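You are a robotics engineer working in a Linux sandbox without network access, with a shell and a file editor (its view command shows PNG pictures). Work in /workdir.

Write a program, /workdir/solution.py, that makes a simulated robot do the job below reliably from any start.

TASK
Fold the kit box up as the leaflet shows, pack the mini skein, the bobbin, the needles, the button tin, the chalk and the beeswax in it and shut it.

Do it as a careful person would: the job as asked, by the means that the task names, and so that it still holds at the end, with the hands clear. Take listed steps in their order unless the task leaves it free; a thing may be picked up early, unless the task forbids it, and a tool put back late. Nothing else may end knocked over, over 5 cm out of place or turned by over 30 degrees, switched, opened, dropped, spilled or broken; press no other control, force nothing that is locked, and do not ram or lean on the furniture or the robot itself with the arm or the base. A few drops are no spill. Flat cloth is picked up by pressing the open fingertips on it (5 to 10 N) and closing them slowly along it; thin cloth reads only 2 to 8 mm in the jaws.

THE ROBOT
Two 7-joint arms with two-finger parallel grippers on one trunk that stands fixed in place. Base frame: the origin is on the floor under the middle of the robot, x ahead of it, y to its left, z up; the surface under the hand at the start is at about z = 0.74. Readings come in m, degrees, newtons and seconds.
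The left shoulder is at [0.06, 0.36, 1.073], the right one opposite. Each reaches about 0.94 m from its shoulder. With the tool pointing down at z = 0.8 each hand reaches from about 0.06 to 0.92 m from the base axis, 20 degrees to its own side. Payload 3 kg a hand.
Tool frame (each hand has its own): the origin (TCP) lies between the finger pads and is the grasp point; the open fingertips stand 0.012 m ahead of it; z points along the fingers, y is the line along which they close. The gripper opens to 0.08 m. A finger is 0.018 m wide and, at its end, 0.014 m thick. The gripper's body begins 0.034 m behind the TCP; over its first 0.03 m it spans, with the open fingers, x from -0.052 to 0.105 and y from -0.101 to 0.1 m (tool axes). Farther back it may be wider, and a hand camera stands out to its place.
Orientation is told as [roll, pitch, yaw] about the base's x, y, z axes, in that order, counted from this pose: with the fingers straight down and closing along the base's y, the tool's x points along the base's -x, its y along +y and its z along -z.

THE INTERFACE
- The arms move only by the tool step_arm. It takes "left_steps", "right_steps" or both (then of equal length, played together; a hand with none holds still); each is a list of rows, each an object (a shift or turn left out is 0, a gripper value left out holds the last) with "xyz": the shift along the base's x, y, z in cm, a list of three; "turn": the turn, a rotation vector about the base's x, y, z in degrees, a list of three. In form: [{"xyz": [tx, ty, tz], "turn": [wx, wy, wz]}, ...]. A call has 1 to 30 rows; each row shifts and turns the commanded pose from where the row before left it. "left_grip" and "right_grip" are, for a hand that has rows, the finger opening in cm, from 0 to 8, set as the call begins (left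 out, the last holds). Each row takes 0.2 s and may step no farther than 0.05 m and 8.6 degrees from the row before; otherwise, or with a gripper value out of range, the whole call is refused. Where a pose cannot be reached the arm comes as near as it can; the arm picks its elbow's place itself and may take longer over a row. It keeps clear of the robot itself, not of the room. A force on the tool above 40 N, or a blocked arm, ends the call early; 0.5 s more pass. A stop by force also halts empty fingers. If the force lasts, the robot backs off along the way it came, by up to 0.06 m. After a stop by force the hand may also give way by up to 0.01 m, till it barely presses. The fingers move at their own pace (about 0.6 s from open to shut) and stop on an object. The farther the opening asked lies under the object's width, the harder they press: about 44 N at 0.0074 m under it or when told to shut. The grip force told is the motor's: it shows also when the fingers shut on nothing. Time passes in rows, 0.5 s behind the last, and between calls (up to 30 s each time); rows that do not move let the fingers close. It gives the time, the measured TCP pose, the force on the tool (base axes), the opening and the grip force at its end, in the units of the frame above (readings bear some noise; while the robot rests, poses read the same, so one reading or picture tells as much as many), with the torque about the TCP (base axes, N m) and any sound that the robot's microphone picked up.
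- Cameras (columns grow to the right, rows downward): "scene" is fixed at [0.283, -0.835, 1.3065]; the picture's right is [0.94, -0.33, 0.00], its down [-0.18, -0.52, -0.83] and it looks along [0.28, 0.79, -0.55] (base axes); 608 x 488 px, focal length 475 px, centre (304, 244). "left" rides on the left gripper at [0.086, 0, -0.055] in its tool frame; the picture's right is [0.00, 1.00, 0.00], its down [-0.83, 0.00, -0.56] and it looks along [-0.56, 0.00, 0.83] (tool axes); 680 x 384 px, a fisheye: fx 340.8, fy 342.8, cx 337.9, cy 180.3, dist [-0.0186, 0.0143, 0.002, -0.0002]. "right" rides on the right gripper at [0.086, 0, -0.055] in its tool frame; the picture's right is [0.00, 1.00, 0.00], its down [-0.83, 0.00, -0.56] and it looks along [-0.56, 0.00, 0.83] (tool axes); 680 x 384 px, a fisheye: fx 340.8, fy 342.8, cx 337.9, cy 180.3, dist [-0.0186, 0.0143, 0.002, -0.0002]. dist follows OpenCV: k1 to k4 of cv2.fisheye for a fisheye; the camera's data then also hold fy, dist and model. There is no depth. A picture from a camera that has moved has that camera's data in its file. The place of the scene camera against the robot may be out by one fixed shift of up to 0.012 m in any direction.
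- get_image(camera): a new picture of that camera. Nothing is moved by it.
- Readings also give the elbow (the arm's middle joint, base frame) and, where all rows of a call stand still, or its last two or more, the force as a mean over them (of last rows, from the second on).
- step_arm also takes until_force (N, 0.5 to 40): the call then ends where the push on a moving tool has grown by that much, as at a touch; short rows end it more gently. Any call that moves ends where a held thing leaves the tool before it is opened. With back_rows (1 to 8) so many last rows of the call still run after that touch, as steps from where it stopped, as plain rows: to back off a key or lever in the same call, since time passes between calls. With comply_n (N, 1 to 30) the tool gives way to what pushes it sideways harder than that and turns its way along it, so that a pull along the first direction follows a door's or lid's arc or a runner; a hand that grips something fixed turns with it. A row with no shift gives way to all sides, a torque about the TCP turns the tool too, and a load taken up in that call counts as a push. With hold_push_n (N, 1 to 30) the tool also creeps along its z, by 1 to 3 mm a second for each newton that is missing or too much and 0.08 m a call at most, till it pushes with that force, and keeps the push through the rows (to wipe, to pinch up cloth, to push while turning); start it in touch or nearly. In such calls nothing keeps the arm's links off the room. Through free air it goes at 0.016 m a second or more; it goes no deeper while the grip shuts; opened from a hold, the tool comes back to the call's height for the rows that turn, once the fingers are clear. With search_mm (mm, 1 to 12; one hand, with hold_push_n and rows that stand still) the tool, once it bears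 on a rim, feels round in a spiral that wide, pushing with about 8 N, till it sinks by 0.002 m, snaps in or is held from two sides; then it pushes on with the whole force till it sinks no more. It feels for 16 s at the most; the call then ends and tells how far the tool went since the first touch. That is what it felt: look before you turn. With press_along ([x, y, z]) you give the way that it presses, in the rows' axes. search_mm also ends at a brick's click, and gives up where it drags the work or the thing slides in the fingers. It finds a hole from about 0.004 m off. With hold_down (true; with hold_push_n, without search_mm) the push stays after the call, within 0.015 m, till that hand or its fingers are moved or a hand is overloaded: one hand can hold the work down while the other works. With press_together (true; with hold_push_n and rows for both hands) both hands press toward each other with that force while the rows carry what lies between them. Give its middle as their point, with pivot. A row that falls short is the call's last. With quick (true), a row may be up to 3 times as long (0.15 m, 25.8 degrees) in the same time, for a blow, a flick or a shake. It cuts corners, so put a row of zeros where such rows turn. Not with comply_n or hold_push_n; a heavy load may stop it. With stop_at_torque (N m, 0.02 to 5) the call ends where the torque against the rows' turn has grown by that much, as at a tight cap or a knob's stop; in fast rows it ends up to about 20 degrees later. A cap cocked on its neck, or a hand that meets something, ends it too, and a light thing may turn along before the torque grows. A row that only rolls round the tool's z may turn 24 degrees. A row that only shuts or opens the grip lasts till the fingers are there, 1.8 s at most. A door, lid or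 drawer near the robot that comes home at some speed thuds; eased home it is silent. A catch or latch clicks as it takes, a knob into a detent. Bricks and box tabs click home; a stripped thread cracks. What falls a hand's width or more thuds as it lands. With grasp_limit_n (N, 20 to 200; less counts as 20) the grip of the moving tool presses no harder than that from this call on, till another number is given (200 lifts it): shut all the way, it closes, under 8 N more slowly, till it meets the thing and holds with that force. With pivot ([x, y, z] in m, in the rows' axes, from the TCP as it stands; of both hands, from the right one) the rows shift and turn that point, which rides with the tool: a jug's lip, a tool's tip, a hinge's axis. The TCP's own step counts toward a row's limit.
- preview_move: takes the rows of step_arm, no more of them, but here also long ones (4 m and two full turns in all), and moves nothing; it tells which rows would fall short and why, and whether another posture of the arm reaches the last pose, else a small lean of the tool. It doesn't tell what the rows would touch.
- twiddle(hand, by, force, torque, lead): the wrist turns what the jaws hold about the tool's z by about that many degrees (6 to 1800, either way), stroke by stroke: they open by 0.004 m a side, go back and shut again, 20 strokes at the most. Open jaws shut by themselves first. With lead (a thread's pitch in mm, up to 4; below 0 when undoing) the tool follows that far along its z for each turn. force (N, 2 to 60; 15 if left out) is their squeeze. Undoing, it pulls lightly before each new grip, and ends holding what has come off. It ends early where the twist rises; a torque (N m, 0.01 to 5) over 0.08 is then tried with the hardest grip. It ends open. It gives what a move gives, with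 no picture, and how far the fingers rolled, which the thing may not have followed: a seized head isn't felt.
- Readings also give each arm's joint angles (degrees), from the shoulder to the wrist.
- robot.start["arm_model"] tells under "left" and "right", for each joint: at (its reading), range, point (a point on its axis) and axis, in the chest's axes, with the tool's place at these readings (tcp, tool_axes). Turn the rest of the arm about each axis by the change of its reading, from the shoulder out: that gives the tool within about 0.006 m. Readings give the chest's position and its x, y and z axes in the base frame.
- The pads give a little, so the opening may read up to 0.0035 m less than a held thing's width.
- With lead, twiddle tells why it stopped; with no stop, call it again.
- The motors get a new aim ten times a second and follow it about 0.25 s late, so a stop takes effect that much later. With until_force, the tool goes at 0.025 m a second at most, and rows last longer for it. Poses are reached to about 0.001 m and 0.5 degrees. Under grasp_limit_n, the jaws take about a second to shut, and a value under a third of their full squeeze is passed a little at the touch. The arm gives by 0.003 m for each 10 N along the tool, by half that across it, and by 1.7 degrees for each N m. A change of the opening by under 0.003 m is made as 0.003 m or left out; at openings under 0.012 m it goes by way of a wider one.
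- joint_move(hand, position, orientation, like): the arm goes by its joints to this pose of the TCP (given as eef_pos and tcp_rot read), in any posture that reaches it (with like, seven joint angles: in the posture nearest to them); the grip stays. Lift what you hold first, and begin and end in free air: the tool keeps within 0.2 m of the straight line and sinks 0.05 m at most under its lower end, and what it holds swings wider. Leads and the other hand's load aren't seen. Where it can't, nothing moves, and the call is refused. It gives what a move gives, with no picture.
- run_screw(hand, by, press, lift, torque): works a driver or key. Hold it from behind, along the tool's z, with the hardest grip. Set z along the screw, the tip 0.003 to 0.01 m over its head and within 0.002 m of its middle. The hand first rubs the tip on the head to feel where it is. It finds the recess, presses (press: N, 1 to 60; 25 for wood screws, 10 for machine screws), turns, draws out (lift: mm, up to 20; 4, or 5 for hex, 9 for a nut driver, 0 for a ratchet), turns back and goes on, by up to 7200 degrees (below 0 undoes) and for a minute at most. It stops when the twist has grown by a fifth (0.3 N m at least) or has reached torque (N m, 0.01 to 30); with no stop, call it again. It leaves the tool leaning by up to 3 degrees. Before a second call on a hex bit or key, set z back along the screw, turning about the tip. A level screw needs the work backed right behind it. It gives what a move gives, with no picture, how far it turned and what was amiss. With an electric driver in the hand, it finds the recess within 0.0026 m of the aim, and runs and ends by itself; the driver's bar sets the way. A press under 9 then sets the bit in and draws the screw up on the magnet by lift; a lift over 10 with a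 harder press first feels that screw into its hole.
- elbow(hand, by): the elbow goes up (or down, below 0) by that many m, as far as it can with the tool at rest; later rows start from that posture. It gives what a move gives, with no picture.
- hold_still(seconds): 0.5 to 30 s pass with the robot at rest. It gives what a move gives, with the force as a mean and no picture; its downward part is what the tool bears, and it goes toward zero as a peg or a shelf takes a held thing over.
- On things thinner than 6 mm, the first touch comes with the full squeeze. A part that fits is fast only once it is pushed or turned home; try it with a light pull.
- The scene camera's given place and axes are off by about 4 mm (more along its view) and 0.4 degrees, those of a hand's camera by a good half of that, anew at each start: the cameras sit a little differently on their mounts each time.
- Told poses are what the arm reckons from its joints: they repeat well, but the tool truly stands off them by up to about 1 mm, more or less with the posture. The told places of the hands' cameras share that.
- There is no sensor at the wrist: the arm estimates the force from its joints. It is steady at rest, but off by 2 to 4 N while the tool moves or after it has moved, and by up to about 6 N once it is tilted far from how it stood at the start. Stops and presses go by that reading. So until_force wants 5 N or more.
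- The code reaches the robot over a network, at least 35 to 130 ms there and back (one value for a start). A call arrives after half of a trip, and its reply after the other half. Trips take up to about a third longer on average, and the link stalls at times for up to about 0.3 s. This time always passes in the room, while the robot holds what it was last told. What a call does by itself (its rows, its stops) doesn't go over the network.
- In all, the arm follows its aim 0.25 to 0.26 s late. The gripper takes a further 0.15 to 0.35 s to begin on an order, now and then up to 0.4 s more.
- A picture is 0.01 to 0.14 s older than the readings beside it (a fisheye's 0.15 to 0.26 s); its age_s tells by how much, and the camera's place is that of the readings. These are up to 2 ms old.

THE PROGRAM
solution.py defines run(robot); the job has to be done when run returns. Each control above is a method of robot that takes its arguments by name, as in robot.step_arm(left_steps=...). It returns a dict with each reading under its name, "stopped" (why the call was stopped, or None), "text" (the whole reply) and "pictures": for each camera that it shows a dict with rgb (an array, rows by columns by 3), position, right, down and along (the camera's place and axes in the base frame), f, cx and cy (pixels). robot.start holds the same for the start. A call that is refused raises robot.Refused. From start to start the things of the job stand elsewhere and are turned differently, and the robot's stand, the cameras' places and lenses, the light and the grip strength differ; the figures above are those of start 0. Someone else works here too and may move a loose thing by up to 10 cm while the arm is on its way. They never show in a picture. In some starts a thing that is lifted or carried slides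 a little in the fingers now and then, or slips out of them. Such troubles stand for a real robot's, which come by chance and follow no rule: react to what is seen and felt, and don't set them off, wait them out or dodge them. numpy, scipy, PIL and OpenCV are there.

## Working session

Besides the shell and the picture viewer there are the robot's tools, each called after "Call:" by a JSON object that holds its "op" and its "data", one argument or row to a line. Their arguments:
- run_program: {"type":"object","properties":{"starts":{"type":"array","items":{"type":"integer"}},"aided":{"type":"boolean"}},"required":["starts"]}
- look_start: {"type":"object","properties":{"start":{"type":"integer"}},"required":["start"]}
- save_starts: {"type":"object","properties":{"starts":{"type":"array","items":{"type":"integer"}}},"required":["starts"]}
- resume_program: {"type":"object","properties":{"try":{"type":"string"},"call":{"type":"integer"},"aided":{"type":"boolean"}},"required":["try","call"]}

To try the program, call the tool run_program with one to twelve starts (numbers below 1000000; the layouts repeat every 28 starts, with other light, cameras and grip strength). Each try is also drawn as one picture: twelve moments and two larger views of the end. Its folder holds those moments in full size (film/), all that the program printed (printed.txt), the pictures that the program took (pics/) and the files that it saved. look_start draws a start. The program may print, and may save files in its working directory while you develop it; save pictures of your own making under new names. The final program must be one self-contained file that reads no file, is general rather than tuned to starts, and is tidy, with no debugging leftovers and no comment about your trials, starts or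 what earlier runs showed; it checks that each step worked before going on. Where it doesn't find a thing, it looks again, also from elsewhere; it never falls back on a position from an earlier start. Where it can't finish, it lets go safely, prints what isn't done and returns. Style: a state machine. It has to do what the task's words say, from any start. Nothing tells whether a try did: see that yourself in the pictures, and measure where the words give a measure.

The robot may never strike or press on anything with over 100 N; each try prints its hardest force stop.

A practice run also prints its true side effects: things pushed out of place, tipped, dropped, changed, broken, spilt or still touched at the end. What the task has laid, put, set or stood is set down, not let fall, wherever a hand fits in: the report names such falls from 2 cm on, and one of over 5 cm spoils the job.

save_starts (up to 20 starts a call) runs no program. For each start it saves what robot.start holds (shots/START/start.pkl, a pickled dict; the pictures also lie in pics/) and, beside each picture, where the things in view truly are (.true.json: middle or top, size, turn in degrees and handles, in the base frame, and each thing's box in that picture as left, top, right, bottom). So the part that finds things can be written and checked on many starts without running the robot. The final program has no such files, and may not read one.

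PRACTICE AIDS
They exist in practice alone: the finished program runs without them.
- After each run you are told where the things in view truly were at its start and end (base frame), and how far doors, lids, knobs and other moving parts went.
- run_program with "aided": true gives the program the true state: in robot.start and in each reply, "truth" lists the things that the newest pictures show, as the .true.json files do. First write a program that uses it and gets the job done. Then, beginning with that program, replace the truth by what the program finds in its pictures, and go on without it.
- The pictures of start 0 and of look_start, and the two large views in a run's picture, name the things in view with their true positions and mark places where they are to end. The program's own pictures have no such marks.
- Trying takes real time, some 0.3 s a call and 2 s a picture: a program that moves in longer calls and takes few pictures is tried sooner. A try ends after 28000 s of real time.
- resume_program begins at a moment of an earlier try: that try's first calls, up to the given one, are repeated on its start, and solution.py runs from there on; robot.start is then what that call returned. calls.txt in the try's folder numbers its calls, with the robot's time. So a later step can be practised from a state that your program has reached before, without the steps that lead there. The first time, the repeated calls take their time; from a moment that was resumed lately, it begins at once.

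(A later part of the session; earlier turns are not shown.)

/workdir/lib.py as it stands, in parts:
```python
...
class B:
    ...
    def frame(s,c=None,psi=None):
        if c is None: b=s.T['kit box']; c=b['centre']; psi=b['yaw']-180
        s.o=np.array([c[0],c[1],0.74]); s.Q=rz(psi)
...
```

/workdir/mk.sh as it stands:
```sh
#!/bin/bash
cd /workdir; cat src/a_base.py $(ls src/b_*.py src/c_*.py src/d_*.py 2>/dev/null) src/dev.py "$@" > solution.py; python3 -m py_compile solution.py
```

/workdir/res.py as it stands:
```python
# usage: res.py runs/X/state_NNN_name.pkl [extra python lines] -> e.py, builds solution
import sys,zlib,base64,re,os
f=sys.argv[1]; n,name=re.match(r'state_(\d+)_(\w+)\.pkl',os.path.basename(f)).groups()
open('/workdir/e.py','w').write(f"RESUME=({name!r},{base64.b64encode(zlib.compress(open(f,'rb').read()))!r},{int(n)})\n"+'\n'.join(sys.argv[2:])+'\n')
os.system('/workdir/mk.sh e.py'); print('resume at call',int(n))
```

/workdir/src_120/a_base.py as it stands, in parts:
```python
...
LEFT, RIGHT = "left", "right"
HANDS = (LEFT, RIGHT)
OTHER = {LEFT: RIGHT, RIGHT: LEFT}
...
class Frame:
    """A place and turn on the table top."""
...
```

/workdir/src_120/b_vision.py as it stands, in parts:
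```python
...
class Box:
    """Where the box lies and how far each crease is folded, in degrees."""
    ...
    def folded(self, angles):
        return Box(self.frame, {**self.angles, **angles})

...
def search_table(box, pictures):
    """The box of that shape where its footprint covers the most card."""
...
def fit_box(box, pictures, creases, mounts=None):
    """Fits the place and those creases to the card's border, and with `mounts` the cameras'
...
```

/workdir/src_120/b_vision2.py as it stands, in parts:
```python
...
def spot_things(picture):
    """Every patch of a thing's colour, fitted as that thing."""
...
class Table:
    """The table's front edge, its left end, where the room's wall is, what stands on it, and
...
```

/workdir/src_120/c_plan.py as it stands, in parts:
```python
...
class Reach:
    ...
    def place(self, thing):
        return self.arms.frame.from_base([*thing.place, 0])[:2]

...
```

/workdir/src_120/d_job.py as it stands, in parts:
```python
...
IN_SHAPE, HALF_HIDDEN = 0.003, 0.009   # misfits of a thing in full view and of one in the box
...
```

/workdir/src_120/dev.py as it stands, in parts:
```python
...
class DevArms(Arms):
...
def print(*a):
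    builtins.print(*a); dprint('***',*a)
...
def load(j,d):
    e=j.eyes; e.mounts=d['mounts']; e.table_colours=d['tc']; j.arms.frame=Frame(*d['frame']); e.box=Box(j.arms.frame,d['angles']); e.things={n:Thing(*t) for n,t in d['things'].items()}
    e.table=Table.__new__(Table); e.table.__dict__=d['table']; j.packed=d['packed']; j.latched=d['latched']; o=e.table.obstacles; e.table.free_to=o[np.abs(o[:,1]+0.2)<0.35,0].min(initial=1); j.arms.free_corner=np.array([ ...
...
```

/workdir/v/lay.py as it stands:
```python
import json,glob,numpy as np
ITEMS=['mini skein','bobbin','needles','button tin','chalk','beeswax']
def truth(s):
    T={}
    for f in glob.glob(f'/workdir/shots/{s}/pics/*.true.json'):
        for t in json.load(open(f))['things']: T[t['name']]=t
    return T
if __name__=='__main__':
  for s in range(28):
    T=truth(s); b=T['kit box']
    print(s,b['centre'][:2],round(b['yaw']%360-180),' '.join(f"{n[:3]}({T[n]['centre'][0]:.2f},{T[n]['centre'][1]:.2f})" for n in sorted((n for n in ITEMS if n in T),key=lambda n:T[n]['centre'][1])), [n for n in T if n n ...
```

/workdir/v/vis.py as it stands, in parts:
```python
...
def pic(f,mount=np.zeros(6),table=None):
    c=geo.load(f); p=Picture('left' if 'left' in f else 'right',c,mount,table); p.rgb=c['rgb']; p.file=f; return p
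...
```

```bash
cd /workdir; ls runs/120_start211 runs/120_start211/pics | head -60; sed -n 1,5p runs/120_start211/calls.txt | cut -c1-300; wc -l runs/120_start211/calls.txt
```

```text
runs/120_start211:
calls.txt
film
film.png
pics
printed.txt
solution.py

runs/120_start211/pics:
000_left.json
000_left.png
000_right.json
000_right.png
000_scene.json
000_scene.png
006_left.json
006_left.png
007_right.json
007_right.png
012_left.json
012_left.png
013_right.json
013_right.png
015_left.json
015_left.png
016_right.json
016_right.png
027_left.json
027_left.png
028_right.json
028_right.png
031_left.json
031_left.png
032_right.json
032_right.png
042_left.json
042_left.png
043_right.json
043_right.png
054_left.json
054_left.png
055_right.json
055_right.png
065_left.json
065_left.png
066_right.json
066_right.png
076_left.json
076_left.png
077_right.json
077_right.png
087_left.json
087_left.png
088_right.json
088_right.png
090_left.json
090_left.png
091_right.json
091_right.png
121_left.json
1 1.2 s step_arm
2 3.1 s joint_move
3 5.8 s joint_move
4 6.8 s step_arm
5 6.9 s get_image
405 runs/120_start211/calls.txt
```

View /workdir/runs/120_start211/film.png

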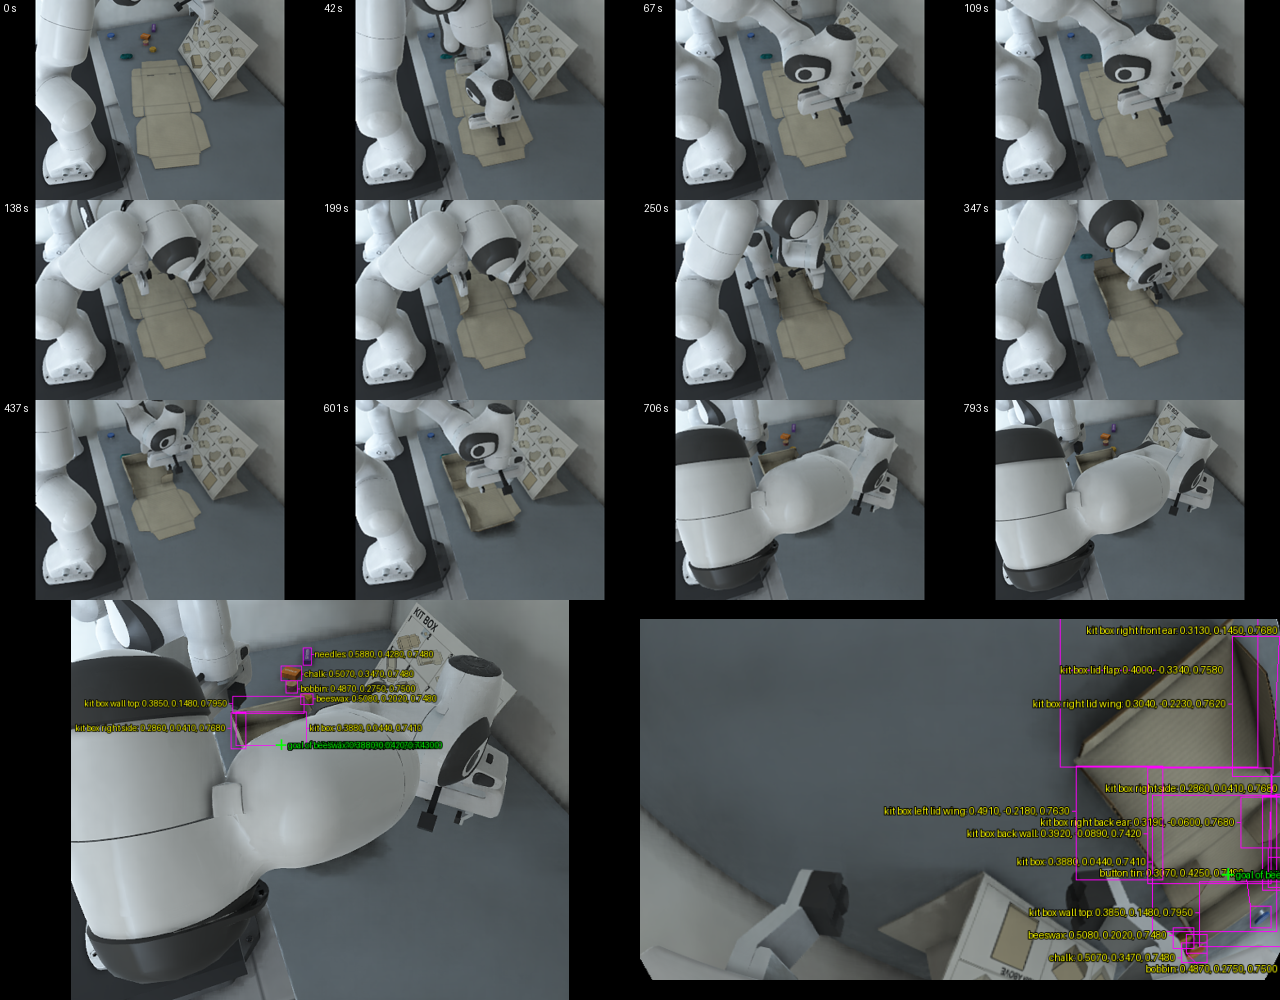

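```bash
cd /workdir && ls v; cat v/vis.py | head -50; grep -n get_image runs/120_start211/calls.txt | awk '{printf "%s(%s) ",$1,$2}'; echo; cat runs/120_start211/pics/006_left.json | head -c 900
```

```text
a.png
b.png
ch.py
col.py
e_front.py
fake.py
fake2.py
k1.py
k2.py
k3.py
k4.py
lay.py
layouts.pkl
leaflets.pkl
m.png
m1.png
m2.png
m3.png
places.py
t_avg.py
t_bias.py
t_blank.py
t_cal.py
t_col.py
t_end.py
t_it.py
t_it2.py
t_place.py
t_plan.py
t_tab.py
vis.py
wing_gap.py
import sys,json,glob,pickle,time; sys.path.insert(0,'/workdir'); sys.path.insert(0,'/workdir/v')
import geo
exec(''.join(open(f).read() for f in sorted(glob.glob('/workdir/src/[abcd]_*.py'))))
from lay import truth
np.set_printoptions(precision=4,suppress=True,linewidth=200)
def pic(f,mount=np.zeros(6),table=None):
    c=geo.load(f); p=Picture('left' if 'left' in f else 'right',c,mount,table); p.rgb=c['rgb']; p.file=f; return p
def draw(box,p,k=1):
    im=cv2.resize(p.rgb[:,:,::-1],None,fx=k,fy=k,interpolation=cv2.INTER_CUBIC).copy()
    im=np.clip(im*1.4,0,255).astype(np.uint8)
    px=p.project(box.rims()[0])
    for i,face in enumerate(np.split(np.round(16*((px+0.5)*k-0.5)).astype(np.int32),RIM_ENDS)):
        if i%2: cv2.polylines(im,[face],True,(0,0,255),1,cv2.LINE_AA,4)
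    return im
def true_pose(T):
    c=[];w=[]
    b=T['kit box']; yaw=b['yaw']%360-180
    return np.array(b['centre'][:2]),yaw
def fine_pose(T):
    "least squares pose of the flat blank from the true hinge places"
    M={'kit box':(0,0),'kit box front wall':(0,.133),'kit box wall top':(0,.1629),'kit box back wall':(0,-.1328),'kit box lid':(0,-.2605),'kit box lid flap':(0,-.3845),'kit box left side':(.128,0),'kit box right side':(-.128,0),'kit box inner wall':(0,.1925)}
    P=np.array([M[k] for k in M if k in T]); Q=np.array([T[k]['centre'][:2] for k in M if k in T])
    r=least_squares(lambda x:(P@turn('z',x[2])[:2,:2].T+x[:2]-Q).ravel(),[*Q[0],0]); return r.x,np.abs(r.fun).max()
5:5(6.9) 6:6(7.0) 10:10(15.4) 11:11(15.5) 13:13(17.5) 14:14(17.6) 22:22(35.0) 23:23(35.1) 26:26(37.3) 27:27(37.4) 35:35(52.4) 36:36(52.5) 44:44(67.0) 45:45(67.1) 53:53(81.3) 54:54(81.4) 62:62(94.9) 63:63(95.0) 71:71(108.7) 72:72(108.8) 74:74(109.9) 75:75(110.0) 98:98(166.8) 99:99(166.9) 118:118(211.9) 119:119(212.0) 141:141(267.2) 142:142(267.3) 144:144(268.5) 145:145(268.6) 174:174(322.8) 175:175(322.9) 177:177(324.1) 178:178(324.2) 216:216(413.3) 217:217(413.4) 219:219(414.8) 220:220(414.9) 248:248(470.0) 249:249(470.1) 251:251(471.4) 252:252(471.5) 273:273(515.8) 274:274(515.9) 276:276(517.1) 277:277(517.2) 297:297(567.2) 298:298(567.3) 313:313(601.2) 314:314(601.3) 329:329(633.7) 330:330(633.8) 345:345(666.6) 346:346(666.7) 361:361(700.1) 362:362(700.2) 377:377(733.0) 378:378(733.1) 392:392(762.5) 393:393(762.6) 
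{"position": [0.2342, 0.3002, 1.1369], "right": [0.0, 1.0, -0.0005], "down": [0.8263, 0.0003, 0.5633], "along": [0.5633, -0.0004, -0.8263], "f": 340.8, "cx": 337.9, "cy": 180.3, "fy": 342.8, "dist": [-0.0186, 0.0143, 0.002, -0.0002], "model": "fisheye", "age_s": 0.174}
```

```bash
cd /workdir && for f in runs/*/log.txt; do n=$(grep -c 'slipped off' $f); [ $n -gt 0 ] && echo $f $n; done; grep -l 'slipped off' runs/*/printed.txt | while read f; do echo $f; grep 'slipped off' $f | cut -c1-70| uniq -c; done
```

```text
runs/116_start192/log.txt 1
runs/116_start195/log.txt 1
runs/067_start5/printed.txt
      1 SETBACK 33 the edge slipped off the pad
runs/116_start192/printed.txt
      1 Setback while trying to fold the side walls up: the edge slipped off t
runs/116_start195/printed.txt
      1 Setback while trying to fold the side walls up: the edge slipped off t
runs/120_start204/printed.txt
      2 Setback while trying to fold the side walls up: the edge slipped off t
runs/120_start205/printed.txt
      2 Setback while trying to fold the side walls up: the edge slipped off t
runs/120_start211/printed.txt
      5 Setback while trying to fold the lid's wings: the edge slipped off the
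```

```bash
cd /workdir && grep -B14 -A3 'slipped off' runs/116_start192/log.txt | cut -c1-190; echo; grep -B8 -A3 'slipped off' runs/116_start195/log.txt | cut -c1-190
cat > v/mkstate.py <<'E'
# usage: mkstate.py RUN CALL STATE x y yaw 'angles dict' [latched]  -> state pickle from the run's survey pictures
import sys; sys.path.insert(0,'/workdir/v')
from vis import *
run,call,state=sys.argv[1:4]; x,y,yaw=map(float,sys.argv[4:7]); angles=eval(sys.argv[7])
fs=sorted(glob.glob(f'/workdir/runs/{run}/pics/*_left.png')+glob.glob(f'/workdir/runs/{run}/pics/*_right.png'))
fs=fs[2:4]+fs[:2]+fs[4:6]
tc={LEFT:None,RIGHT:None}; ps=[]
for f in fs:
    h=LEFT if 'left' in f else RIGHT
    p=pic(f[:-4]+'.png',np.zeros(6),tc[h]); tc[h]=p.table; ps.append(p)
box=search_table(Box(Frame(),{}),ps[:4]); mounts=dict.fromkeys(HANDS,np.zeros(6))
box,q=fit_box(box,ps,[],mounts); print(box.frame.__dict__,q)
S=[t for p in ps for t in spot_things(p) if t.misfit<IN_SHAPE and t.distance<0.8 and t.place[0]>0.2 and -0.6<t.place[1]<0.65]
things={t.name:t for t in sorted(S,key=lambda t:-t.distance)}; print(list(things))
table=Table(ps,box,things.values()); print(table.edge,table.free_to)
out=f'/workdir/runs/{run}/state_{int(call):03d}_{state}.pkl'
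pickle.dump(dict(mounts=mounts,tc=tc,frame=(x,y,yaw),angles=box.folded(angles).angles,things={n:tuple(t) for n,t in things.items()},table=table.__dict__,packed=set(),latched=len(sys.argv)>8),open(out,'wb')); print(out)
E
sed -n 1,14p geo.py; sed -n 274,300p runs/120_start211/calls.txt | tr '\n' ';'
```

```text
113s #62 run L -133,1,110 F1,-1,0 s-3 R 175,-0,114 F-1,0,-1 s-29 | 1,-1 y-1 
116s #63 run L -139,200,160 F1,-1,0 s5 R 140,-200,160 F-0,1,-0 s-23 | 1,-1 y-1 LW=1
=== fold_sides #63
118s #64 travel L 0,200,200 F0,-1,-0 s0 | 1,-1 y-1 
121s #65 travel R -0,-339,200 F1,1,0 s-0 | 1,-1 y-1 
123s #66 go_home L 0,200,200 F-0,-0,-0 s0 R -0,-339,200 F1,1,0 s-0 | 1,-1 y-1 
   == track 0.2s #68 (0.456,-0.105,-0.9) q=0.93 err 1.2,0.0,0.1 RS=89/87 LS=-1/0 RFE=0/-12 RBE=0/-12
126s #69 travel R 140,-200,160 F-1,0,0 s-23 | -1,-0 y-0 
128s #70 close_in L -140,200,160 F0,0,-1 s-2 R 140,-200,160 F-1,0,-0 s-23 | -1,-0 y-0 
131s #71 close_in R 122,-0,7 F0,-1,1 s-40 L -119,20,7 F-1,-2,0 s3 | -1,-0 y-0 
133s #72 close_in R 122,-0,5 F-0,-1,4 s-40 L -119,20,2 F-1,-1,0 s4 | -1,-0 y-0 
134s #73 close_in R 115,-1,4 F5,-0,4 s-39 L -112,20,2 F-0,-1,1 s4 | 1,-0 y-0 RS=90
137s #74 squeeze R 113,-3,4 F24,-1,3 s-38 L -112,20,2 F-23,0,5 s5 | -1,-1 y-0 RS=92
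142s #75 lift_edge R 86,2,33 F-2,0,-0 s-27 | 12,-1 y-1 LS=22 RS=90
*** Setback while trying to fold the side walls up: the edge slipped off the pad
144s #76 back_off L -142,25,140 F1,-2,0 s3 R 126,-2,140 F-1,-1,-0 s-30 | 13,-1 y-1 RS=88
146s #77 back_off L -140,211,160 F1,-1,0 s-3 R 140,-189,160 F-1,-0,-0 s-21 | 13,-1 y-1 
148s #78 travel L -0,200,200 F1,-2,0 s-0 | 13,-1 y-1 

69s #47 travel R 140,-200,160 F-1,-0,1 s-23 | 0,0 y-0 
71s #48 close_in L -140,201,160 F-0,0,-0 s-1 R 140,-200,160 F-0,-0,1 s-23 | 0,0 y-0 
73s #49 close_in L -122,1,7 F-1,1,1 s5 R 171,0,8 F-2,1,1 s-30 | 0,0 y-0 
75s #50 close_in L -121,1,4 F-2,0,5 s5 R 171,-0,4 F-1,1,2 s-30 | 0,0 y-0 
77s #51 close_in L -114,0,4 F-4,-1,4 s6 R 163,-0,4 F1,1,0 s-30 | 0,-1 y-0 
79s #52 squeeze L -114,-1,3 F-22,2,10 s6 R 161,-2,4 F19,2,2 s-29 | 0,-1 y-0 
80s #53 squeeze L -114,-1,3 F-26,2,10 s6 R 161,-2,5 F24,1,0 s-29 | 0,-2 y-0 
85s #54 lift_edge L -85,-2,35 F-0,0,-2 s14 | -8,-1 y-0 RS=20
*** Setback while trying to fold the side walls up: the edge slipped off the pad
87s #55 back_off L -124,-2,139 F-1,1,-0 s10 R 195,-1,140 F-3,-1,-1 s-29 | -11,-1 y-0 
89s #56 back_off L -140,199,159 F-0,-0,-0 s-3 R 140,-201,160 F2,0,1 s-23 | -11,-1 y-0 
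91s #57 travel L 0,200,200 F-1,-0,1 s0 | -11,-1 y-0 
import numpy as np, cv2, json
def load(path):
    c=json.load(open(path.replace('.png','.json'))); c['rgb']=cv2.imread(path)[:,:,::-1].copy(); return c
def project(c,P):
    P=np.asarray(P,float)-np.array(c['position'])
    x=P@np.array(c['right']); y=P@np.array(c['down']); z=P@np.array(c['along'])
    if c.get('model')=='fisheye':
        r=np.hypot(x,y)+1e-12; t=np.arctan2(r,z); k=c['dist']; t2=t*t
        d=t*(1+t2*(k[0]+t2*(k[1]+t2*(k[2]+t2*k[3]))))
        return np.stack([c['cx']+c['f']*d*x/r, c['cy']+c['fy']*d*y/r],-1)
    return np.stack([c['cx']+c['f']*x/z, c['cy']+c['f']*y/z],-1)
def ortho(c,x0,x1,y0,y1,z,res):
    # rows: x decreasing downward ; cols: y decreasing rightward
    X,Y=np.meshgrid(np.arange(x1,x0,-res),np.arange(y1,y0,-res),indexing='ij')
274 515.9 s get_image;275 517.0 s step_arm;276 517.1 s get_image;277 517.2 s get_image;278 521.3 s joint_move;279 523.6 s step_arm;280 526.4 s step_arm;281 528.1 s step_arm;282 529.7 s step_arm;283 531.9 s step_arm;284 533.0 s step_arm;285 537.8 s step_arm;286 542.1 s step_arm;287 544.3 s step_arm;288 547.3 s step_arm;289 550.2 s step_arm;290 553.2 s step_arm;291 555.5 s step_arm;292 556.9 s step_arm;293 559.2 s step_arm;294 562.0 s joint_move;295 565.5 s joint_move;296 567.1 s step_arm;297 567.2 s get_image;298 567.3 s get_image;299 571.0 s joint_move;300 574.0 s step_arm;
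```

```bash
cd /workdir && python3 v/mkstate.py 120_start211 274 fold_wings 0.39 0.03 0 "{'near wall':90,'far wall':90,'near front ear':90,'far front ear':90,'near back ear':90,'far back ear':90,'front wall':90,'wall top':87,'inner wall':92,'back wall':1,'flap':48}" L
cat > /tmp/z.py <<'E'
_m=DevArms.move
def move(s,paths,*a,**k):
    n=max(len(p) for p in paths.values())
    if n<15 or sys._getframe(1).f_code.co_name!='lift_edge': return _m(s,paths,*a,**k)
    for i in range(0,n,3):
        _m(s,{h:p[min(i,len(p)-1):i+3] for h,p in paths.items()},*a,tag=sys._getframe(1).f_code.co_name[:8],**k); s.log([OTHER[list(paths)[0]]],'   other')
STOP='pack'; MAXSET=3
E
python3 res.py runs/120_start211/state_274_fold_wings.pkl "$(cat /tmp/z.py)"
```

```text
{'x': 0.4581461192926757, 'y': -0.11735327040991378, 'yaw': -13.268416449739874, 'origin': array([ 0.4581, -0.1174,  0.74  ]), 'axes': array([[ 0.9733,  0.2295,  0.    ],
       [-0.2295,  0.9733, -0.    ],
       [-0.    ,  0.    ,  1.    ]])} 0.9830633284241531
['needles', 'chalk', 'beeswax', 'mini skein', 'bobbin', 'button tin']
0.23400000000000012 0.6440000000000005
/workdir/runs/120_start211/state_274_fold_wings.pkl
resume at call 274
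```

Call:
{"op": "resume_program", "data": {
  "try": "120_start211",
  "call": 274,
  "aided": true
}}

```text
start 211: the program ran to its end; ended at 626 s after 53 calls; force stops 0; side effects: none; picture: runs/121_start211/film.png
truly, at the start (base frame, m): kit box middle [0.457, -0.117, 0.741], turned 167.0 degrees; mini skein middle [0.347, 0.186, 0.75], turned -103.0 degrees; kit box inside top [0.457, -0.118, 0.743], turned 167.0 degrees; bobbin middle [0.487, 0.275, 0.75], turned -68.0 degrees; needles middle [0.588, 0.428, 0.748], turned 160.0 degrees; button tin middle [0.307, 0.425, 0.749], turned -2.0 degrees; chalk middle [0.507, 0.347, 0.748], turned -134.0 degrees; beeswax middle [0.508, 0.202, 0.748], turned 127.0 degrees; kit box leaflet middle [0.74, -0.056, 0.873], turned -91.0 degrees; kit box left front ear middle [0.613, -0.017, 0.741], turned to -0.0 degrees (shut 90.0, open 0.0); kit box left side middle [0.582, -0.146, 0.741], turned to 0.0 degrees (shut 90.0, open 0.0); kit box wall top middle [0.495, 0.042, 0.741], turned to -0.0 degrees (shut 90.0, open 0.0); kit box front wall middle [0.488, 0.013, 0.741], turned to -0.0 degrees (shut 90.0, open 0.0); kit box inner wall middle [0.502, 0.071, 0.741], turned to 0.0 degrees (shut 90.0, open 0.0); kit box left back ear middle [0.551, -0.275, 0.741], turned to 0.0 degrees (shut 90.0, open 0.0); kit box right front ear middle [0.364, 0.042, 0.741], turned to -0.0 degrees (shut 90.0, open 0.0)
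truly, at the end (base frame, m): kit box middle [0.432, -0.112, 0.741], turned -180.0 degrees; mini skein middle [0.347, 0.186, 0.75], turned -103.0 degrees; kit box inside top [0.432, -0.113, 0.743], turned -180.0 degrees; bobbin middle [0.487, 0.275, 0.75], turned -68.0 degrees; button tin middle [0.307, 0.425, 0.749], turned -2.0 degrees; chalk middle [0.507, 0.347, 0.748], turned -134.0 degrees; beeswax middle [0.508, 0.202, 0.748], turned 127.0 degrees; kit box wall top middle [0.432, -0.008, 0.795], turned to 86.1 degrees (shut 90.0, open 0.0); kit box lid flap middle [0.434, -0.49, 0.758], turned to 46.8 degrees (shut 90.0, open 0.0); kit box front wall middle [0.432, -0.005, 0.768], turned to 89.5 degrees (shut 90.0, open 0.0); kit box inner wall middle [0.432, -0.012, 0.769], turned to 93.1 degrees (shut 90.0, open 0.0); kit box right lid wing middle [0.339, -0.377, 0.763], turned to 97.5 degrees (shut 90.0, open 0.0); kit box lid middle [0.434, -0.373, 0.742], turned to -0.1 degrees (shut 90.0, open 0.0); kit box left lid wing middle [0.528, -0.376, 0.763], turned to 96.1 degrees (shut 90.0, open 0.0); kit box left side middle [0.534, -0.111, 0.768], turned to 90.2 degrees (shut 90.0, open 0.0); kit box right side middle [0.331, -0.112, 0.768], turned to 89.2 degrees (shut 90.0, open 0.0)
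truly, parts that move: kit box left front ear turns from 90 (shut) to 0 (open) degrees: -0 at the start, -27.8 to 159.6 on the way, 89.6 at the end; kit box left side turns from 90 (shut) to 0 (open) degrees: 0 at the start, -0.1 to 147.8 on the way, 90.2 at the end; kit box wall top turns from 90 (shut) to 0 (open) degrees: -0 at the start, -0 to 98.1 on the way, 86.1 at the end; kit box front wall turns from 90 (shut) to 0 (open) degrees: -0 at the start, -0 to 90.8 on the way, 89.5 at the end; kit box inner wall turns from 90 (shut) to 0 (open) degrees: 0 at the start, 0 to 106.4 on the way, 93.1 at the end; kit box left back ear turns from 90 (shut) to 0 (open) degrees: 0 at the start, -27.9 to 156.6 on the way, 89.1 at the end; kit box right front ear turns from 90 (shut) to 0 (open) degrees: -0 at the start, -23.8 to 159.1 on the way, 89.6 at the end; kit box right side turns from 90 (shut) to 0 (open) degrees: 0 at the start, 0 to 146.2 on the way, 89.2 at the end
stopped
END  | -1,2 y-0 WT=86 FL=47 FW=90 IW=93 LFE=90 LID=0 RFE=90 RW=98 LW=96 LS=90 RS=89 RBE=93 BW=0 LBE=89
```

```bash
cd /workdir && cut -c1-200 runs/121*/log.txt | head -70
```

```text
=== fold_wings #274
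517s #275 go_home L 30,200,200 F0,0,1 s1 R 30,-340,200 F0,-0,0 s1 | 27,-7 y1 WT=87 FL=47 FW=90 IW=92 LFE=90 RFE=90 RW=1
   == track 0.3s #277 (0.415,0.020,0.5) q=0.78 err -2.0,-3.3,-0.5 RS=93 LS=88 RFE=87/90 LFE=90/90 RBE=90 LBE=90 FW=91/90 WT=88/87 IW=92/92 BW=5 RW=78/1 LW=2 FL=45/47
521s #278 travel R 140,-461,160 F-1,0,1 s-52 | 2,3 y0 LS=90
524s #279 close_in L -140,-60,160 F-1,2,1 s-0 R 140,-460,160 F-1,0,1 s-52 | 2,3 y0 RS=89 RBE=94 BW=2
526s #280 close_in L -158,-260,6 F-0,-1,1 s11 R 158,-259,8 F0,-0,-0 s-50 | 2,3 y0 LBE=89
528s #281 close_in L -158,-259,6 F-0,-1,1 s11 R 158,-260,5 F-1,-0,-1 s-50 | 2,3 y0 
530s #282 close_in L -158,-259,6 F-0,-1,1 s11 R 151,-260,5 F1,0,-1 s-49 | 2,4 y-1 RW=0
532s #283 run L -123,-263,37 F-21,1,21 s12 R 158,-262,5 F30,-1,-1 s-49 | 10,1 y-1 t2 RW=54 LW=9
535s #284 run L -74,-260,13 F-0,1,5 s12 | -12,5 y-1 RW=166 LW=1 BW=0
538s #285 run L -74,-260,13 F-0,1,5 s12 | -12,5 y-1 RW=165
541s #286 run L -74,-260,13 F-1,1,5 s12 | -12,5 y-1 
543s #287 run L -131,-260,35 F2,-1,3 s12 R 150,-260,4 F0,-1,3 s-49 | -41,1 y-4 RW=133
545s #288 run L -129,-259,110 F-2,0,0 s11 R 162,-260,114 F1,1,-1 s-51 | -41,2 y-4 RW=98
547s #289 run L -140,-60,161 F1,-2,1 s-0 R 140,-460,161 F-0,1,-1 s-51 | -41,2 y-4 
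=== fold_wings #289
550s #290 travel L 7,201,200 F-0,-0,1 s0 | -41,2 y-4 
553s #291 travel R 2,-340,200 F-0,0,-1 s0 | -41,2 y-4 
555s #292 go_home L 6,200,200 F0,-2,2 s0 R 2,-340,200 F0,1,-2 s0 | -41,2 y-4 
   == track 0.9s #294 (0.374,0.018,-3.3) q=0.97 err 0.1,-2.6,-0.3 RS=90/89 LS=90/90 RFE=85/90 LFE=90/90 RBE=90/94 LBE=90/89 FW=87/90 WT=88/87 IW=92/92 BW=0/0 RW=99/98 LW=3/1 FL=49/47
557s #295 go_home L 34,202,200 F0,-1,2 s0 R 65,-336,200 F0,1,-2 s0 | -0,3 y0 
   == track 0.3s #297 (0.374,0.018,-3.3) q=0.97 err 0.2,-2.8,-0.3 RS=89/89 LS=90/90 RFE=85/90 LFE=90/90 RBE=90/94 LBE=90/89 FW=86/90 WT=88/87 IW=92/92 BW=-0/0 RW=99/98 LW=3/1 FL=50/47
564s #298 travel R 140,-460,160 F-0,1,-1 s-57 | -0,3 y0 
566s #299 close_in L -140,-61,160 F-0,2,-1 s-3 R 140,-460,160 F0,1,-0 s-57 | -0,3 y0 
569s #300 close_in R 109,-261,7 F-1,-0,0 s-64 L -115,-241,6 F0,0,2 s11 | -0,3 y0 
571s #301 close_in R 109,-261,4 F-1,-0,1 s-64 L -114,-241,3 F1,0,2 s11 | -0,3 y0 
572s #302 close_in R 102,-261,4 F2,-1,4 s-63 L -106,-240,3 F0,2,1 s11 | -0,3 y0 
574s #303 squeeze R 99,-262,3 F24,1,7 s-63 L -107,-241,3 F-18,3,5 s11 | -0,2 y-1 RW=120
576s #304 squeeze R 99,-262,4 F27,-1,6 s-63 L -106,-241,3 F-20,4,6 s11 | -0,2 y-1 RW=131
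580s #305 lift_edge R 81,-262,30 F15,-5,10 s-60 | -1,2 y-1 RW=151 LW=52
584s #306 lift_edge R 155,-261,6 F-0,0,0 s-55 L -106,-240,2 F0,-1,0 s11 | -1,4 y0 RW=98 LW=23
587s #307 run R 113,-261,29 F4,1,4 s-54 L -107,-241,2 F-4,0,1 s11 | -2,4 y0 LW=81
590s #308 run R 75,-260,12 F3,-0,4 s-53 | -0,3 y0 LW=164
593s #309 run R 75,-260,13 F3,1,3 s-53 | -0,3 y0 LW=163
596s #310 run R 75,-260,13 F3,1,3 s-53 | -0,3 y0 
598s #311 run R 130,-260,33 F-1,0,-0 s-54 L -106,-241,2 F1,1,2 s11 | -0,3 y0 LW=96
599s #312 run R 129,-261,110 F0,0,-1 s-54 L -120,-240,113 F0,-1,-0 s11 | -0,3 y0 
602s #313 run L -140,-61,160 F0,-3,2 s-3 R 139,-461,160 F-1,1,-1 s-65 | -0,3 y0 
=== fold_wings #313
604s #314 travel L 34,202,199 F2,-1,-0 s-0 | -0,3 y0 
608s #315 travel R 65,-336,200 F-1,1,-1 s-0 | -0,3 y0 
609s #316 go_home L 34,202,199 F1,-0,1 s-0 R 65,-336,200 F-0,-0,-1 s-0 | -0,3 y0 
   == track 0.2s #318 (0.375,0.019,-3.3) q=0.96 err 1.3,-2.4,-0.3 RS=89/89 LS=91/90 RFE=85/90 LFE=90/90 RBE=90/94 LBE=89/89 FW=86/90 WT=87/87 IW=92/92 BW=0/0 RW=98/98 LW=97/96 FL=50/47
613s #319 take_front L 0,103,20 F-1,-0,3 w30.0g0 s3 | -1,2 y0 
615s #320 take_front L 0,103,20 F-1,-0,3 w9.5g14 s3 | -1,-2 y0 IW=94
617s #321 slide_tray L 59,-23,20 F-2,1,0 w9.5g14 s5 | 64,-127 y3 
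619s #322 leave_fron L 0,104,130 F1,-2,-1 w24.6g0 s4 | -2,-2 y0 WT=86 IW=93
623s #323 travel L -0,200,200 F0,-0,0 w24.6g0 s-1 | -2,-2 y0 RBE=93
624s #324 travel R -0,-340,200 F0,0,-0 s-0 | -2,-2 y0 
626s #325 go_home L -0,200,200 F1,-0,1 s-1 R -0,-340,200 F-0,-0,-1 s-0 | -2,-2 y0 
   == track 0.2s #327 (0.433,-0.114,0.3) q=1.00 err 1.2,-1.8,0.3 RS=90/89 LS=91/90 RFE=85/90 LFE=90/90 RBE=90/93 LBE=88/89 FW=86/90 WT=87/86 IW=92/93 BW=0/0 RW=98/98 LW=97/96 FL=49/47
=== pack #327
*** stopped
*** END  | -1,2 y-0 WT=86 FL=47 FW=90 IW=93 LFE=90 LID=0 RFE=90 RW=98 LW=96 LS=90 RS=89 RBE=93 BW=0 LBE=89
```

```bash
cd /workdir && for r in runs/105* runs/116*; do echo $r; awk '/=== fold_wings/{w=1} /=== pack/{w=0} w' $r/log.txt | grep -E 'squeeze|lift_edge' | tail -4 | grep -E 'squeeze R|lift_edge R [0-9]+,-[0-9]+,[23]' | cut -c1-150; done; echo; for r in runs/105* runs/116*; do echo $r; awk '/=== fold_sides/{w=1} /=== fold_front_ears/{w=0} w' $r/log.txt | grep -E 'squeeze|lift_edge . -?[0-9]+,-?[0-9]+,[23]' | cut -c1-150; done
```

```text
runs/105_start120
436s #224 squeeze R 99,-262,4 F25,1,7 s-60 L -109,-261,2 F-22,3,5 s9 | -2,-1 y0 RW=99
441s #225 lift_edge R 82,-261,32 F15,-1,11 s-57 | -1,-1 y0 BW=0 RW=102 LID=0 LW=58
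runs/105_start131
445s #233 squeeze R 99,-263,4 F26,-1,4 s-61 L -109,-262,1 F-23,1,6 s-3 | -0,0 y-1 LID=0 RW=98 LW=2
451s #234 lift_edge R 91,-261,22 F16,-0,5 s-4 [right hand out of reach, approached as far as the arm can: row 18 (row 18: the arm would meet the other
runs/105_start133
488s #254 squeeze R 100,-263,3 F24,-1,1 s-61 L -108,-262,2 F-23,2,7 s5 | -0,0 y-0 RW=103
493s #255 lift_edge R 81,-261,32 F14,-5,9 s-56 | 1,0 y-0 RW=106 LW=58
runs/116_start180
443s #230 squeeze R 100,-263,3 F23,1,5 s-61 L -108,-241,2 F-22,5,3 s7 | -0,-1 y-0 t1 RW=107 LID=0 LW=2
448s #231 lift_edge R 83,-261,31 F13,-3,11 s-56 | 1,-1 y-0 t1 RW=114 LW=56
runs/116_start181
494s #258 squeeze R 99,-262,3 F23,-0,5 s-60 L -108,-241,3 F-19,4,5 s5 | -1,2 y0 RW=117 LW=2
496s #259 squeeze R 99,-262,3 F26,-0,5 s-60 L -107,-241,3 F-21,4,6 s5 | 0,1 y-1 RW=128
500s #260 lift_edge R 81,-260,32 F13,-2,11 s-58 | 1,1 y-1 RW=134 LW=58
runs/116_start186
482s #241 squeeze R 100,-263,3 F23,-1,2 s-61 L -107,-241,2 F-19,2,2 s8 | 1,-0 y-1 t1 RW=112 LID=0 LW=2
483s #242 squeeze R 99,-263,3 F26,-2,1 s-60 L -107,-242,3 F-22,3,5 s8 | 1,-1 y-1 t1 RW=120
488s #243 lift_edge R 81,-261,31 F15,-3,11 s-57 | 2,-0 y-1 t1 RW=131 LW=58
runs/116_start191
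448s #231 squeeze R 100,-262,4 F20,2,3 s-61 L -108,-242,2 F-20,3,6 s-3 | -1,-1 y0 RW=102
449s #232 squeeze R 99,-263,3 F24,-1,2 s-61 L -108,-242,3 F-25,4,6 s-3 | -1,-1 y-1 RW=115
454s #233 lift_edge R 81,-261,32 F13,-2,9 s-57 | -1,-1 y0 RW=133 LW=57
runs/116_start192
508s #259 squeeze R 100,-263,4 F24,0,4 s-61 L -108,-241,1 F-23,1,4 s8 | -1,-1 y-0 RW=98
513s #260 lift_edge R 83,-261,32 F13,-3,12 s-56 | 1,-1 y-0 BW=0 RW=100 LID=0 LW=58
runs/116_start193
478s #244 squeeze R 100,-263,3 F27,-1,3 s-61 L -108,-242,2 F-25,5,6 s-3 | 1,-0 y-1 t1 RW=101 LID=0
482s #245 lift_edge R 83,-261,33 F17,-2,12 s-56 | 3,-0 y-1 BW=0 LW=58 RW=102
runs/116_start194
457s #241 squeeze R 100,-262,3 F23,0,5 s-61 L -106,-241,3 F-20,1,4 s8 | 2,-0 y-1 RW=104
458s #242 squeeze R 100,-263,3 F26,-1,5 s-60 L -106,-241,3 F-23,2,6 s8 | 2,-1 y-1 RW=108
463s #243 lift_edge R 82,-261,31 F15,-2,10 s-56 | 3,-1 y-1 RW=115 LW=55
runs/116_start195
524s #275 squeeze R 99,-263,4 F23,-1,4 s-60 L -109,-242,2 F-23,4,3 s1 | -1,-1 y-0 RW=99 LID=-1 LW=2
528s #276 lift_edge R 82,-261,32 F13,-3,10 s-57 | 2,-0 y-0 t1 BW=0 RW=100 LID=0 LW=60

runs/105_start120
45s #31 squeeze L -114,0,4 F-17,3,7 s5 R 161,-1,4 F19,0,4 s-28 | -0,-1 y-0 
46s #32 squeeze L -114,-0,4 F-24,4,8 s5 R 161,-2,4 F24,0,2 s-27 | 1,-1 y-1 
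102s #55 squeeze R 113,-2,4 F22,0,4 s-38 L -112,-1,2 F-23,3,8 s8 | -0,-2 y-1 RS=92
107s #56 lift_edge R 92,-1,39 F14,-2,12 s-26 | 2,-2 y-1 LS=57 RS=93
runs/105_start131
63s #41 squeeze L -113,-2,3 F-22,1,6 s6 R 162,-2,5 F22,0,2 s-31 | 0,-2 y-0 
68s #42 lift_edge L -90,-3,39 F-14,2,10 s13 | -1,-2 y-0 RS=60
118s #64 squeeze R 113,-4,4 F25,1,-1 s-39 L -112,-4,1 F-24,1,6 s-1 | -1,-3 y-0 RS=92
runs/105_start133
87s #59 squeeze L -114,-0,3 F-22,1,9 s7 R 162,-2,4 F21,-0,1 s-29 | 1,0 y-0 
88s #60 squeeze L -114,-1,3 F-25,1,10 s6 R 161,-3,4 F23,-0,-0 s-29 | 1,-1 y-0 
145s #83 squeeze R 113,-3,3 F23,-3,1 s-38 L -112,-3,1 F-22,1,5 s1 | -1,-1 y-0 RS=92
150s #84 lift_edge R 93,-1,39 F14,-4,11 s-26 | 2,-1 y-0 LS=58
runs/116_start180
48s #32 squeeze L -114,-0,3 F-20,0,8 s5 R 162,-2,4 F19,2,2 s-29 | -1,-1 y-1 
50s #33 squeeze L -114,-0,3 F-26,1,10 s5 R 162,-2,4 F24,2,3 s-29 | 0,-1 y-1 
54s #34 lift_edge L -90,-2,39 F-14,3,14 s14 | 0,-2 y-1 RS=58
105s #56 squeeze R 113,-3,4 F22,-1,4 s-38 L -111,19,2 F-25,2,6 s0 | -0,-1 y-1 RS=92
runs/116_start181
65s #42 squeeze L -119,-1,2 F-31,5,8 s5 R 158,-2,4 F12,0,6 s-28 | -4,-0 y-0 
66s #43 squeeze L -119,-1,2 F-34,5,8 s5 R 158,-2,4 F14,-1,5 s-28 | -4,-0 y-0 
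67s #44 lift_edge L -119,-1,3 F-2,1,1 s5 STOP stopped in row 3 (left hand): the force on the tool passed its limit at 40 N (th | -4,-0 y-0 RS=1
92s #58 squeeze L -115,-1,2 F-24,5,6 s5 R 161,-1,4 F18,1,4 s-28 | -2,-1 y0 
93s #59 squeeze L -115,-1,2 F-29,6,7 s6 R 160,-1,4 F20,2,3 s-28 | -2,-1 y0 
97s #60 lift_edge L -88,-3,37 F-8,1,6 s17 | -4,-2 y0 RS=68
148s #82 squeeze R 113,-2,4 F23,-1,6 s-38 L -112,18,2 F-23,4,6 s4 | -1,-1 y-1 RS=92
153s #83 lift_edge R 92,-1,39 F12,-4,11 s-25 | 1,-1 y-1 LS=56
runs/116_start186
68s #42 squeeze L -114,-0,3 F-23,3,7 s6 R 162,-2,5 F21,0,5 s-29 | 1,-0 y-1 
73s #43 lift_edge L -92,-2,38 F-14,3,12 s15 | 1,-1 y-1 RS=56
125s #65 squeeze R 114,-3,3 F25,-1,3 s-38 L -111,20,2 F-24,5,8 s0 | 1,-1 y-0 RS=95
130s #66 lift_edge R 93,-1,39 F14,-4,12 s-26 | 3,-1 y-0 LS=58 RS=96
runs/116_start191
48s #32 squeeze L -113,-1,3 F-22,2,9 s5 R 162,-2,4 F21,3,1 s-29 | 0,-2 y-0 
49s #33 squeeze L -113,-1,3 F-24,2,9 s5 R 162,-2,5 F24,3,-0 s-29 | 0,-3 y-0 
54s #34 lift_edge L -90,-3,39 F-12,1,14 s12 | -2,-3 y-0 RS=61
104s #56 squeeze R 113,-3,4 F22,2,1 s-38 L -111,18,2 F-24,3,8 s0 | -1,-2 y-0 RS=93
runs/116_start192
78s #50 squeeze L -114,-0,4 F-22,1,8 s6 R 162,-1,5 F18,1,5 s-29 | 1,-1 y-1 
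79s #51 squeeze L -113,-1,4 F-27,1,9 s6 R 162,-2,5 F23,1,3 s-29 | 1,-1 y-1 
84s #52 lift_edge L -90,-1,39 F-16,1,15 s16 | 1,-2 y-1 RS=57
137s #74 squeeze R 113,-3,4 F24,-1,3 s-38 L -112,20,2 F-23,0,5 s5 | -1,-1 y-0 RS=92
142s #75 lift_edge R 86,2,33 F-2,0,-0 s-27 | 12,-1 y-1 LS=22 RS=90
runs/116_start193
77s #49 squeeze L -114,0,3 F-21,2,5 s6 R 162,-2,4 F24,2,1 s-29 | 1,-1 y-0 
81s #50 lift_edge L -92,-2,38 F-12,1,10 s13 | -1,-2 y-0 RS=59
132s #72 squeeze R 114,-3,4 F25,-1,1 s-39 L -111,18,2 F-25,4,7 s-0 | 0,-2 y-1 RS=92 RFE=-11
runs/116_start194
62s #42 squeeze L -113,-1,3 F-20,1,8 s5 R 162,-1,4 F20,1,1 s-29 | 0,-1 y1 
63s #43 squeeze L -112,-1,3 F-25,2,9 s6 R 162,-1,4 F26,1,-0 s-28 | 1,-1 y-0 
68s #44 lift_edge L -91,-3,39 F-17,3,15 s17 | 0,-2 y-0 RS=56
118s #66 squeeze R 113,-2,3 F24,0,4 s-38 L -111,19,2 F-22,2,6 s6 | -0,-2 y-0 RS=92
123s #67 lift_edge R 92,-0,39 F15,-1,10 s-25 | 3,-1 y-0 LS=58 RS=93
runs/116_start195
79s #52 squeeze L -114,-1,3 F-22,2,10 s6 R 161,-2,4 F19,2,2 s-29 | 0,-1 y-0 
80s #53 squeeze L -114,-1,3 F-26,2,10 s6 R 161,-2,5 F24,1,0 s-29 | 0,-2 y-0 
85s #54 lift_edge L -85,-2,35 F-0,0,-2 s14 | -8,-1 y-0 RS=20
180s #102 squeeze R 112,-3,3 F22,-2,2 s-37 L -112,18,2 F-23,3,3 s1 | -2,-1 y-1 RFE=-11 RS=93
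```

```bash
cd /workdir && diff src_113/c_fold.py src/c_fold.py; diff src_113/a_base.py src/a_base.py; for r in runs/110* runs/113*; do echo $r; grep Setback $r/printed.txt | cut -c1-150; done; for s in 204 205; do grep -n get_image runs/120_start$s/calls.txt | awk '{printf "%s(%s) ",$1,$2}' | cut -c1-700; echo; done
```

```text
129c129
<                   0.001 + z, tool(0, -self.side * 9, 0))
---
>                   0.003 + z, tool(0, -self.side * 9, 0))
145d144
<         skim = -0.0003 if self.other_is_flat else 0.0015
150,151c149,150
<         arms.creep({worker: poses[3], helper: self.bar(0.007, skim)}, self.grip, 0.0008)
<         arms.creep({worker: poses[4], helper: self.bar(-0.001, skim)}, self.grip, 0.0017)
---
>         arms.creep({worker: poses[3], helper: self.bar(0.007, -0.0003)}, self.grip, 0.0008)
>         arms.creep({worker: poses[4], helper: self.bar(-0.001, -0.0003)}, self.grip, 0.0017)
333d331
<     arms.clicks = 0
334a333,334
>         if arms.clicks:
>             return
344,346c344,352
<         if arms.clicks:
<             return
<     raise Setback("the tabs did not click")
---
>     if not arms.clicks:
>         raise Setback("the tabs did not click")
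> 
> 
> def seat_front(arms):
>     """With the jaws slack, the palm presses the latched inner wall right down; then they grip again."""
>     arms.move({LEFT: [front_grip(0.0125)] * 3}, {LEFT: 0.016})
>     arms.move({LEFT: [front_grip(z) for z in (0.001, 0, 0, 0, 0.0115)]}, step=0.002)
>     arms.set_grip(LEFT, 0.005, rows=3)
203c203
<             return getattr(self.robot, name)(**arguments)
---
>             reply = getattr(self.robot, name)(**arguments)
205a206,207
>         self.clicks += reply["text"].count("click")
>         return reply
210d211
<         self.clicks += self.reply["text"].count("click")
runs/110_start140
Setback while trying to fold the lid's wings: stopped in row 8 (left hand): the force on the tool passed its limit at 40 N (the readings are from afte
runs/110_start141
Setback while trying to pack the things: stopped in row 10 (left hand): the held thing left the tool; the commanded pose is now the measured one
Setback while trying to pack the things: the thing is not squarely in the jaws
Setback while trying to pack the things: stopped in row 4 (left hand): the force on the tool changed by as much as was asked; the commanded pose now l
Setback while trying to pack the things: stopped in row 4 (left hand): the force on the tool changed by as much as was asked; the commanded pose now l
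Setback while trying to pack the things: stopped in row 4 (left hand): the force on the tool changed by as much as was asked; the commanded pose now l
Setback while trying to pack the things: stopped in row 4 (left hand): the force on the tool passed its limit at 40 N (the readings are from after the
Setback while trying to pack the things: stopped in row 4 (left hand): the force on the tool changed by as much as was asked; the commanded pose now l
Setback while trying to pack the things: stopped in row 4 (left hand): the force on the tool changed by as much as was asked; the commanded pose now l
Setback while trying to pack the things: stopped in row 4 (left hand): the force on the tool changed by as much as was asked; the commanded pose now l
Setback while trying to pack the things: stopped in row 4 (left hand): the force on the tool changed by as much as was asked; the commanded pose now l
Setback while trying to pack the things: stopped in row 4 (left hand): the force on the tool changed by as much as was asked; the commanded pose now l
Setback while trying to pack the things: stopped in row 4 (left hand): the force on the tool changed by as much as was asked; the commanded pose now l
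Setback while trying to pack the things: stopped in row 4 (left hand): the force on the tool changed by as much as was asked; the commanded pose now l
Setback while trying to pack the things: stopped in row 4 (left hand): the force on the tool changed by as much as was asked; the commanded pose now l
Setback while trying to pack the things: stopped in row 4 (left hand): the force on the tool changed by as much as was asked; the commanded pose now l
Setback while trying to pack the things: stopped in row 4 (left hand): the force on the tool changed by as much as was asked; the commanded pose now l
Setback while trying to pack the things: stopped in row 4 (left hand): the force on the tool changed by as much as was asked; the commanded pose now l
Setback while trying to pack the things: stopped in row 4 (left hand): the force on the tool changed by as much as was asked; the commanded pose now l
Setback while trying to pack the things: stopped in row 4 (left hand): the force on the tool changed by as much as was asked; the commanded pose now l
Setback while trying to pack the things: stopped in row 4 (left hand): the force on the tool changed by as much as was asked; the commanded pose now l
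Setback while trying to pack the things: stopped in row 4 (left hand): the force on the tool changed by as much as was asked; the commanded pose now l
runs/110_start154
Setback while trying to lay the flat box where the hands can work on it: stopped in row 14 (left hand): the force on the tool passed its limit at 40 N
runs/110_start155
runs/110_start160
Setback while trying to fold the side walls up: stopped in row 2 (left hand): the force on the tool passed its limit at 42 N (the readings are from af
runs/110_start162
Setback while trying to pack the things: stopped in row 4 (left hand): the force on the tool changed by as much as was asked; the commanded pose now l
runs/113_start170
Setback while trying to pack the things: stopped in row 2 (left hand): the held thing left the tool; the commanded pose is now the measured one
runs/113_start172
Setback while trying to pack the things: the thing is not squarely in the jaws
Setback while trying to pack the things: the button tin is not where it was
runs/113_start174
Setback while trying to fold the side walls up: stopped in row 19 (left hand): the force on the tool passed its limit at 40 N (the readings are from a
runs/113_start175
runs/113_start177
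Setback while trying to fold the side walls up: stopped in row 21 (left hand): the force on the tool passed its limit at 40 N (the readings are from a
Setback while trying to pack the things: stopped in row 2 (left hand): the held thing left the tool; the commanded pose is now the measured one
runs/113_start178
runs/113_start179
Setback while trying to fold the side walls up: stopped in row 21 (left hand): the force on the tool passed its limit at 40 N (the readings are from a
runs/113_start180
Setback while trying to fold the front wall and lock its tabs: stopped in row 10 (left hand): the force on the tool passed its limit at 40 N (the read
Setback while trying to fold the front wall and lock its tabs: the tabs did not click
Setback while trying to fold the front wall and lock its tabs: the tabs did not click
Setback while trying to fold the front wall and lock its tabs: the tabs did not click
Setback while trying to fold the front wall and lock its tabs: the tabs did not click
Setback while trying to fold the front wall and lock its tabs: the tabs did not click
5:5(5.8) 6:6(6.0) 10:10(14.2) 11:11(14.3) 13:13(16.1) 14:14(16.3) 22:22(31.3) 23:23(31.4) 25:25(32.7) 26:26(32.8) 41:41(64.8) 42:42(65.0) 55:55(89.4) 56:56(89.5) 78:78(139.6) 79:79(139.7) 93:93(169.7) 94:94(169.9) 113:113(215.0) 114:114(215.2) 116:116(216.5) 117:117(216.8) 146:146(272.1) 147:147(272.2) 149:149(273.5) 150:150(273.7) 184:184(351.8) 185:185(351.9) 187:187(353.3) 188:188(353.4) 216:216(407.1) 217:217(407.2) 219:219(408.6) 220:220(408.7) 241:241(454.1) 242:242(454.3) 244:244(455.6) 245:245(455.8) 265:265(506.3) 266:266(506.4) 285:285(555.6) 286:286(555.7) 294:294(572.4) 295:295(572.5) 299:299(580.1) 307:307(596.0) 315:315(609.8) 323:323(621.5) 331:331(634.7) 339:339(647.5) 346:34

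5:5(6.4) 6:6(6.5) 10:10(14.6) 11:11(14.7) 13:13(16.4) 14:14(16.5) 23:23(41.0) 24:24(41.0) 32:32(54.8) 33:33(54.9) 35:35(56.0) 36:36(56.1) 51:51(86.4) 52:52(86.5) 71:71(129.4) 72:72(129.5) 86:86(157.8) 87:87(157.9) 106:106(201.0) 107:107(201.1) 109:109(202.3) 110:110(202.4) 139:139(255.4) 140:140(255.4) 142:142(256.6) 143:143(256.7) 176:176(329.2) 177:177(329.3) 179:179(330.6) 180:180(330.6) 208:208(385.4) 209:209(385.4) 211:211(386.7) 212:212(386.7) 233:233(430.0) 234:234(430.1) 236:236(431.3) 237:237(431.4) 257:257(479.9) 258:258(479.9) 278:278(527.6) 279:279(527.7) 287:287(545.4) 288:288(545.5) 291:291(548.8) 299:299(560.5) 307:307(574.7) 315:315(589.8) 323:323(603.6) 333:333(623.8) 341:34
```

```bash
cd /workdir && cat > v/stock.py <<'E'
import sys,glob,cv2,numpy as np
sys.path.insert(0,'/workdir'); import geo
ims=[]
for r in sorted(glob.glob(f'/workdir/runs/{sys.argv[1]}*')):
    fs=sorted(glob.glob(r+'/pics/*_right.png'))
    best=None
    for f in fs[-8:]:
        c=geo.load(f)
        if best is None or c['position'][1]>best[0]: best=(c['position'][1],f,c)
    _,f,c=best
    im=np.clip(c['rgb'][:,:,::-1]*1.4,0,255).astype(np.uint8)[20:340,170:510].copy()
    cv2.putText(im,r.split('start')[1],(4,20),0,0.7,(0,255,255),2); ims.append(im)
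while len(ims)%4: ims.append(ims[0]*0)
cv2.imwrite('/workdir/v/m.png',np.vstack([np.hstack(ims[i:i+4]) for i in range(0,len(ims),4)]))
E
python3 v/stock.py 120_
```

```text
(no output)
```

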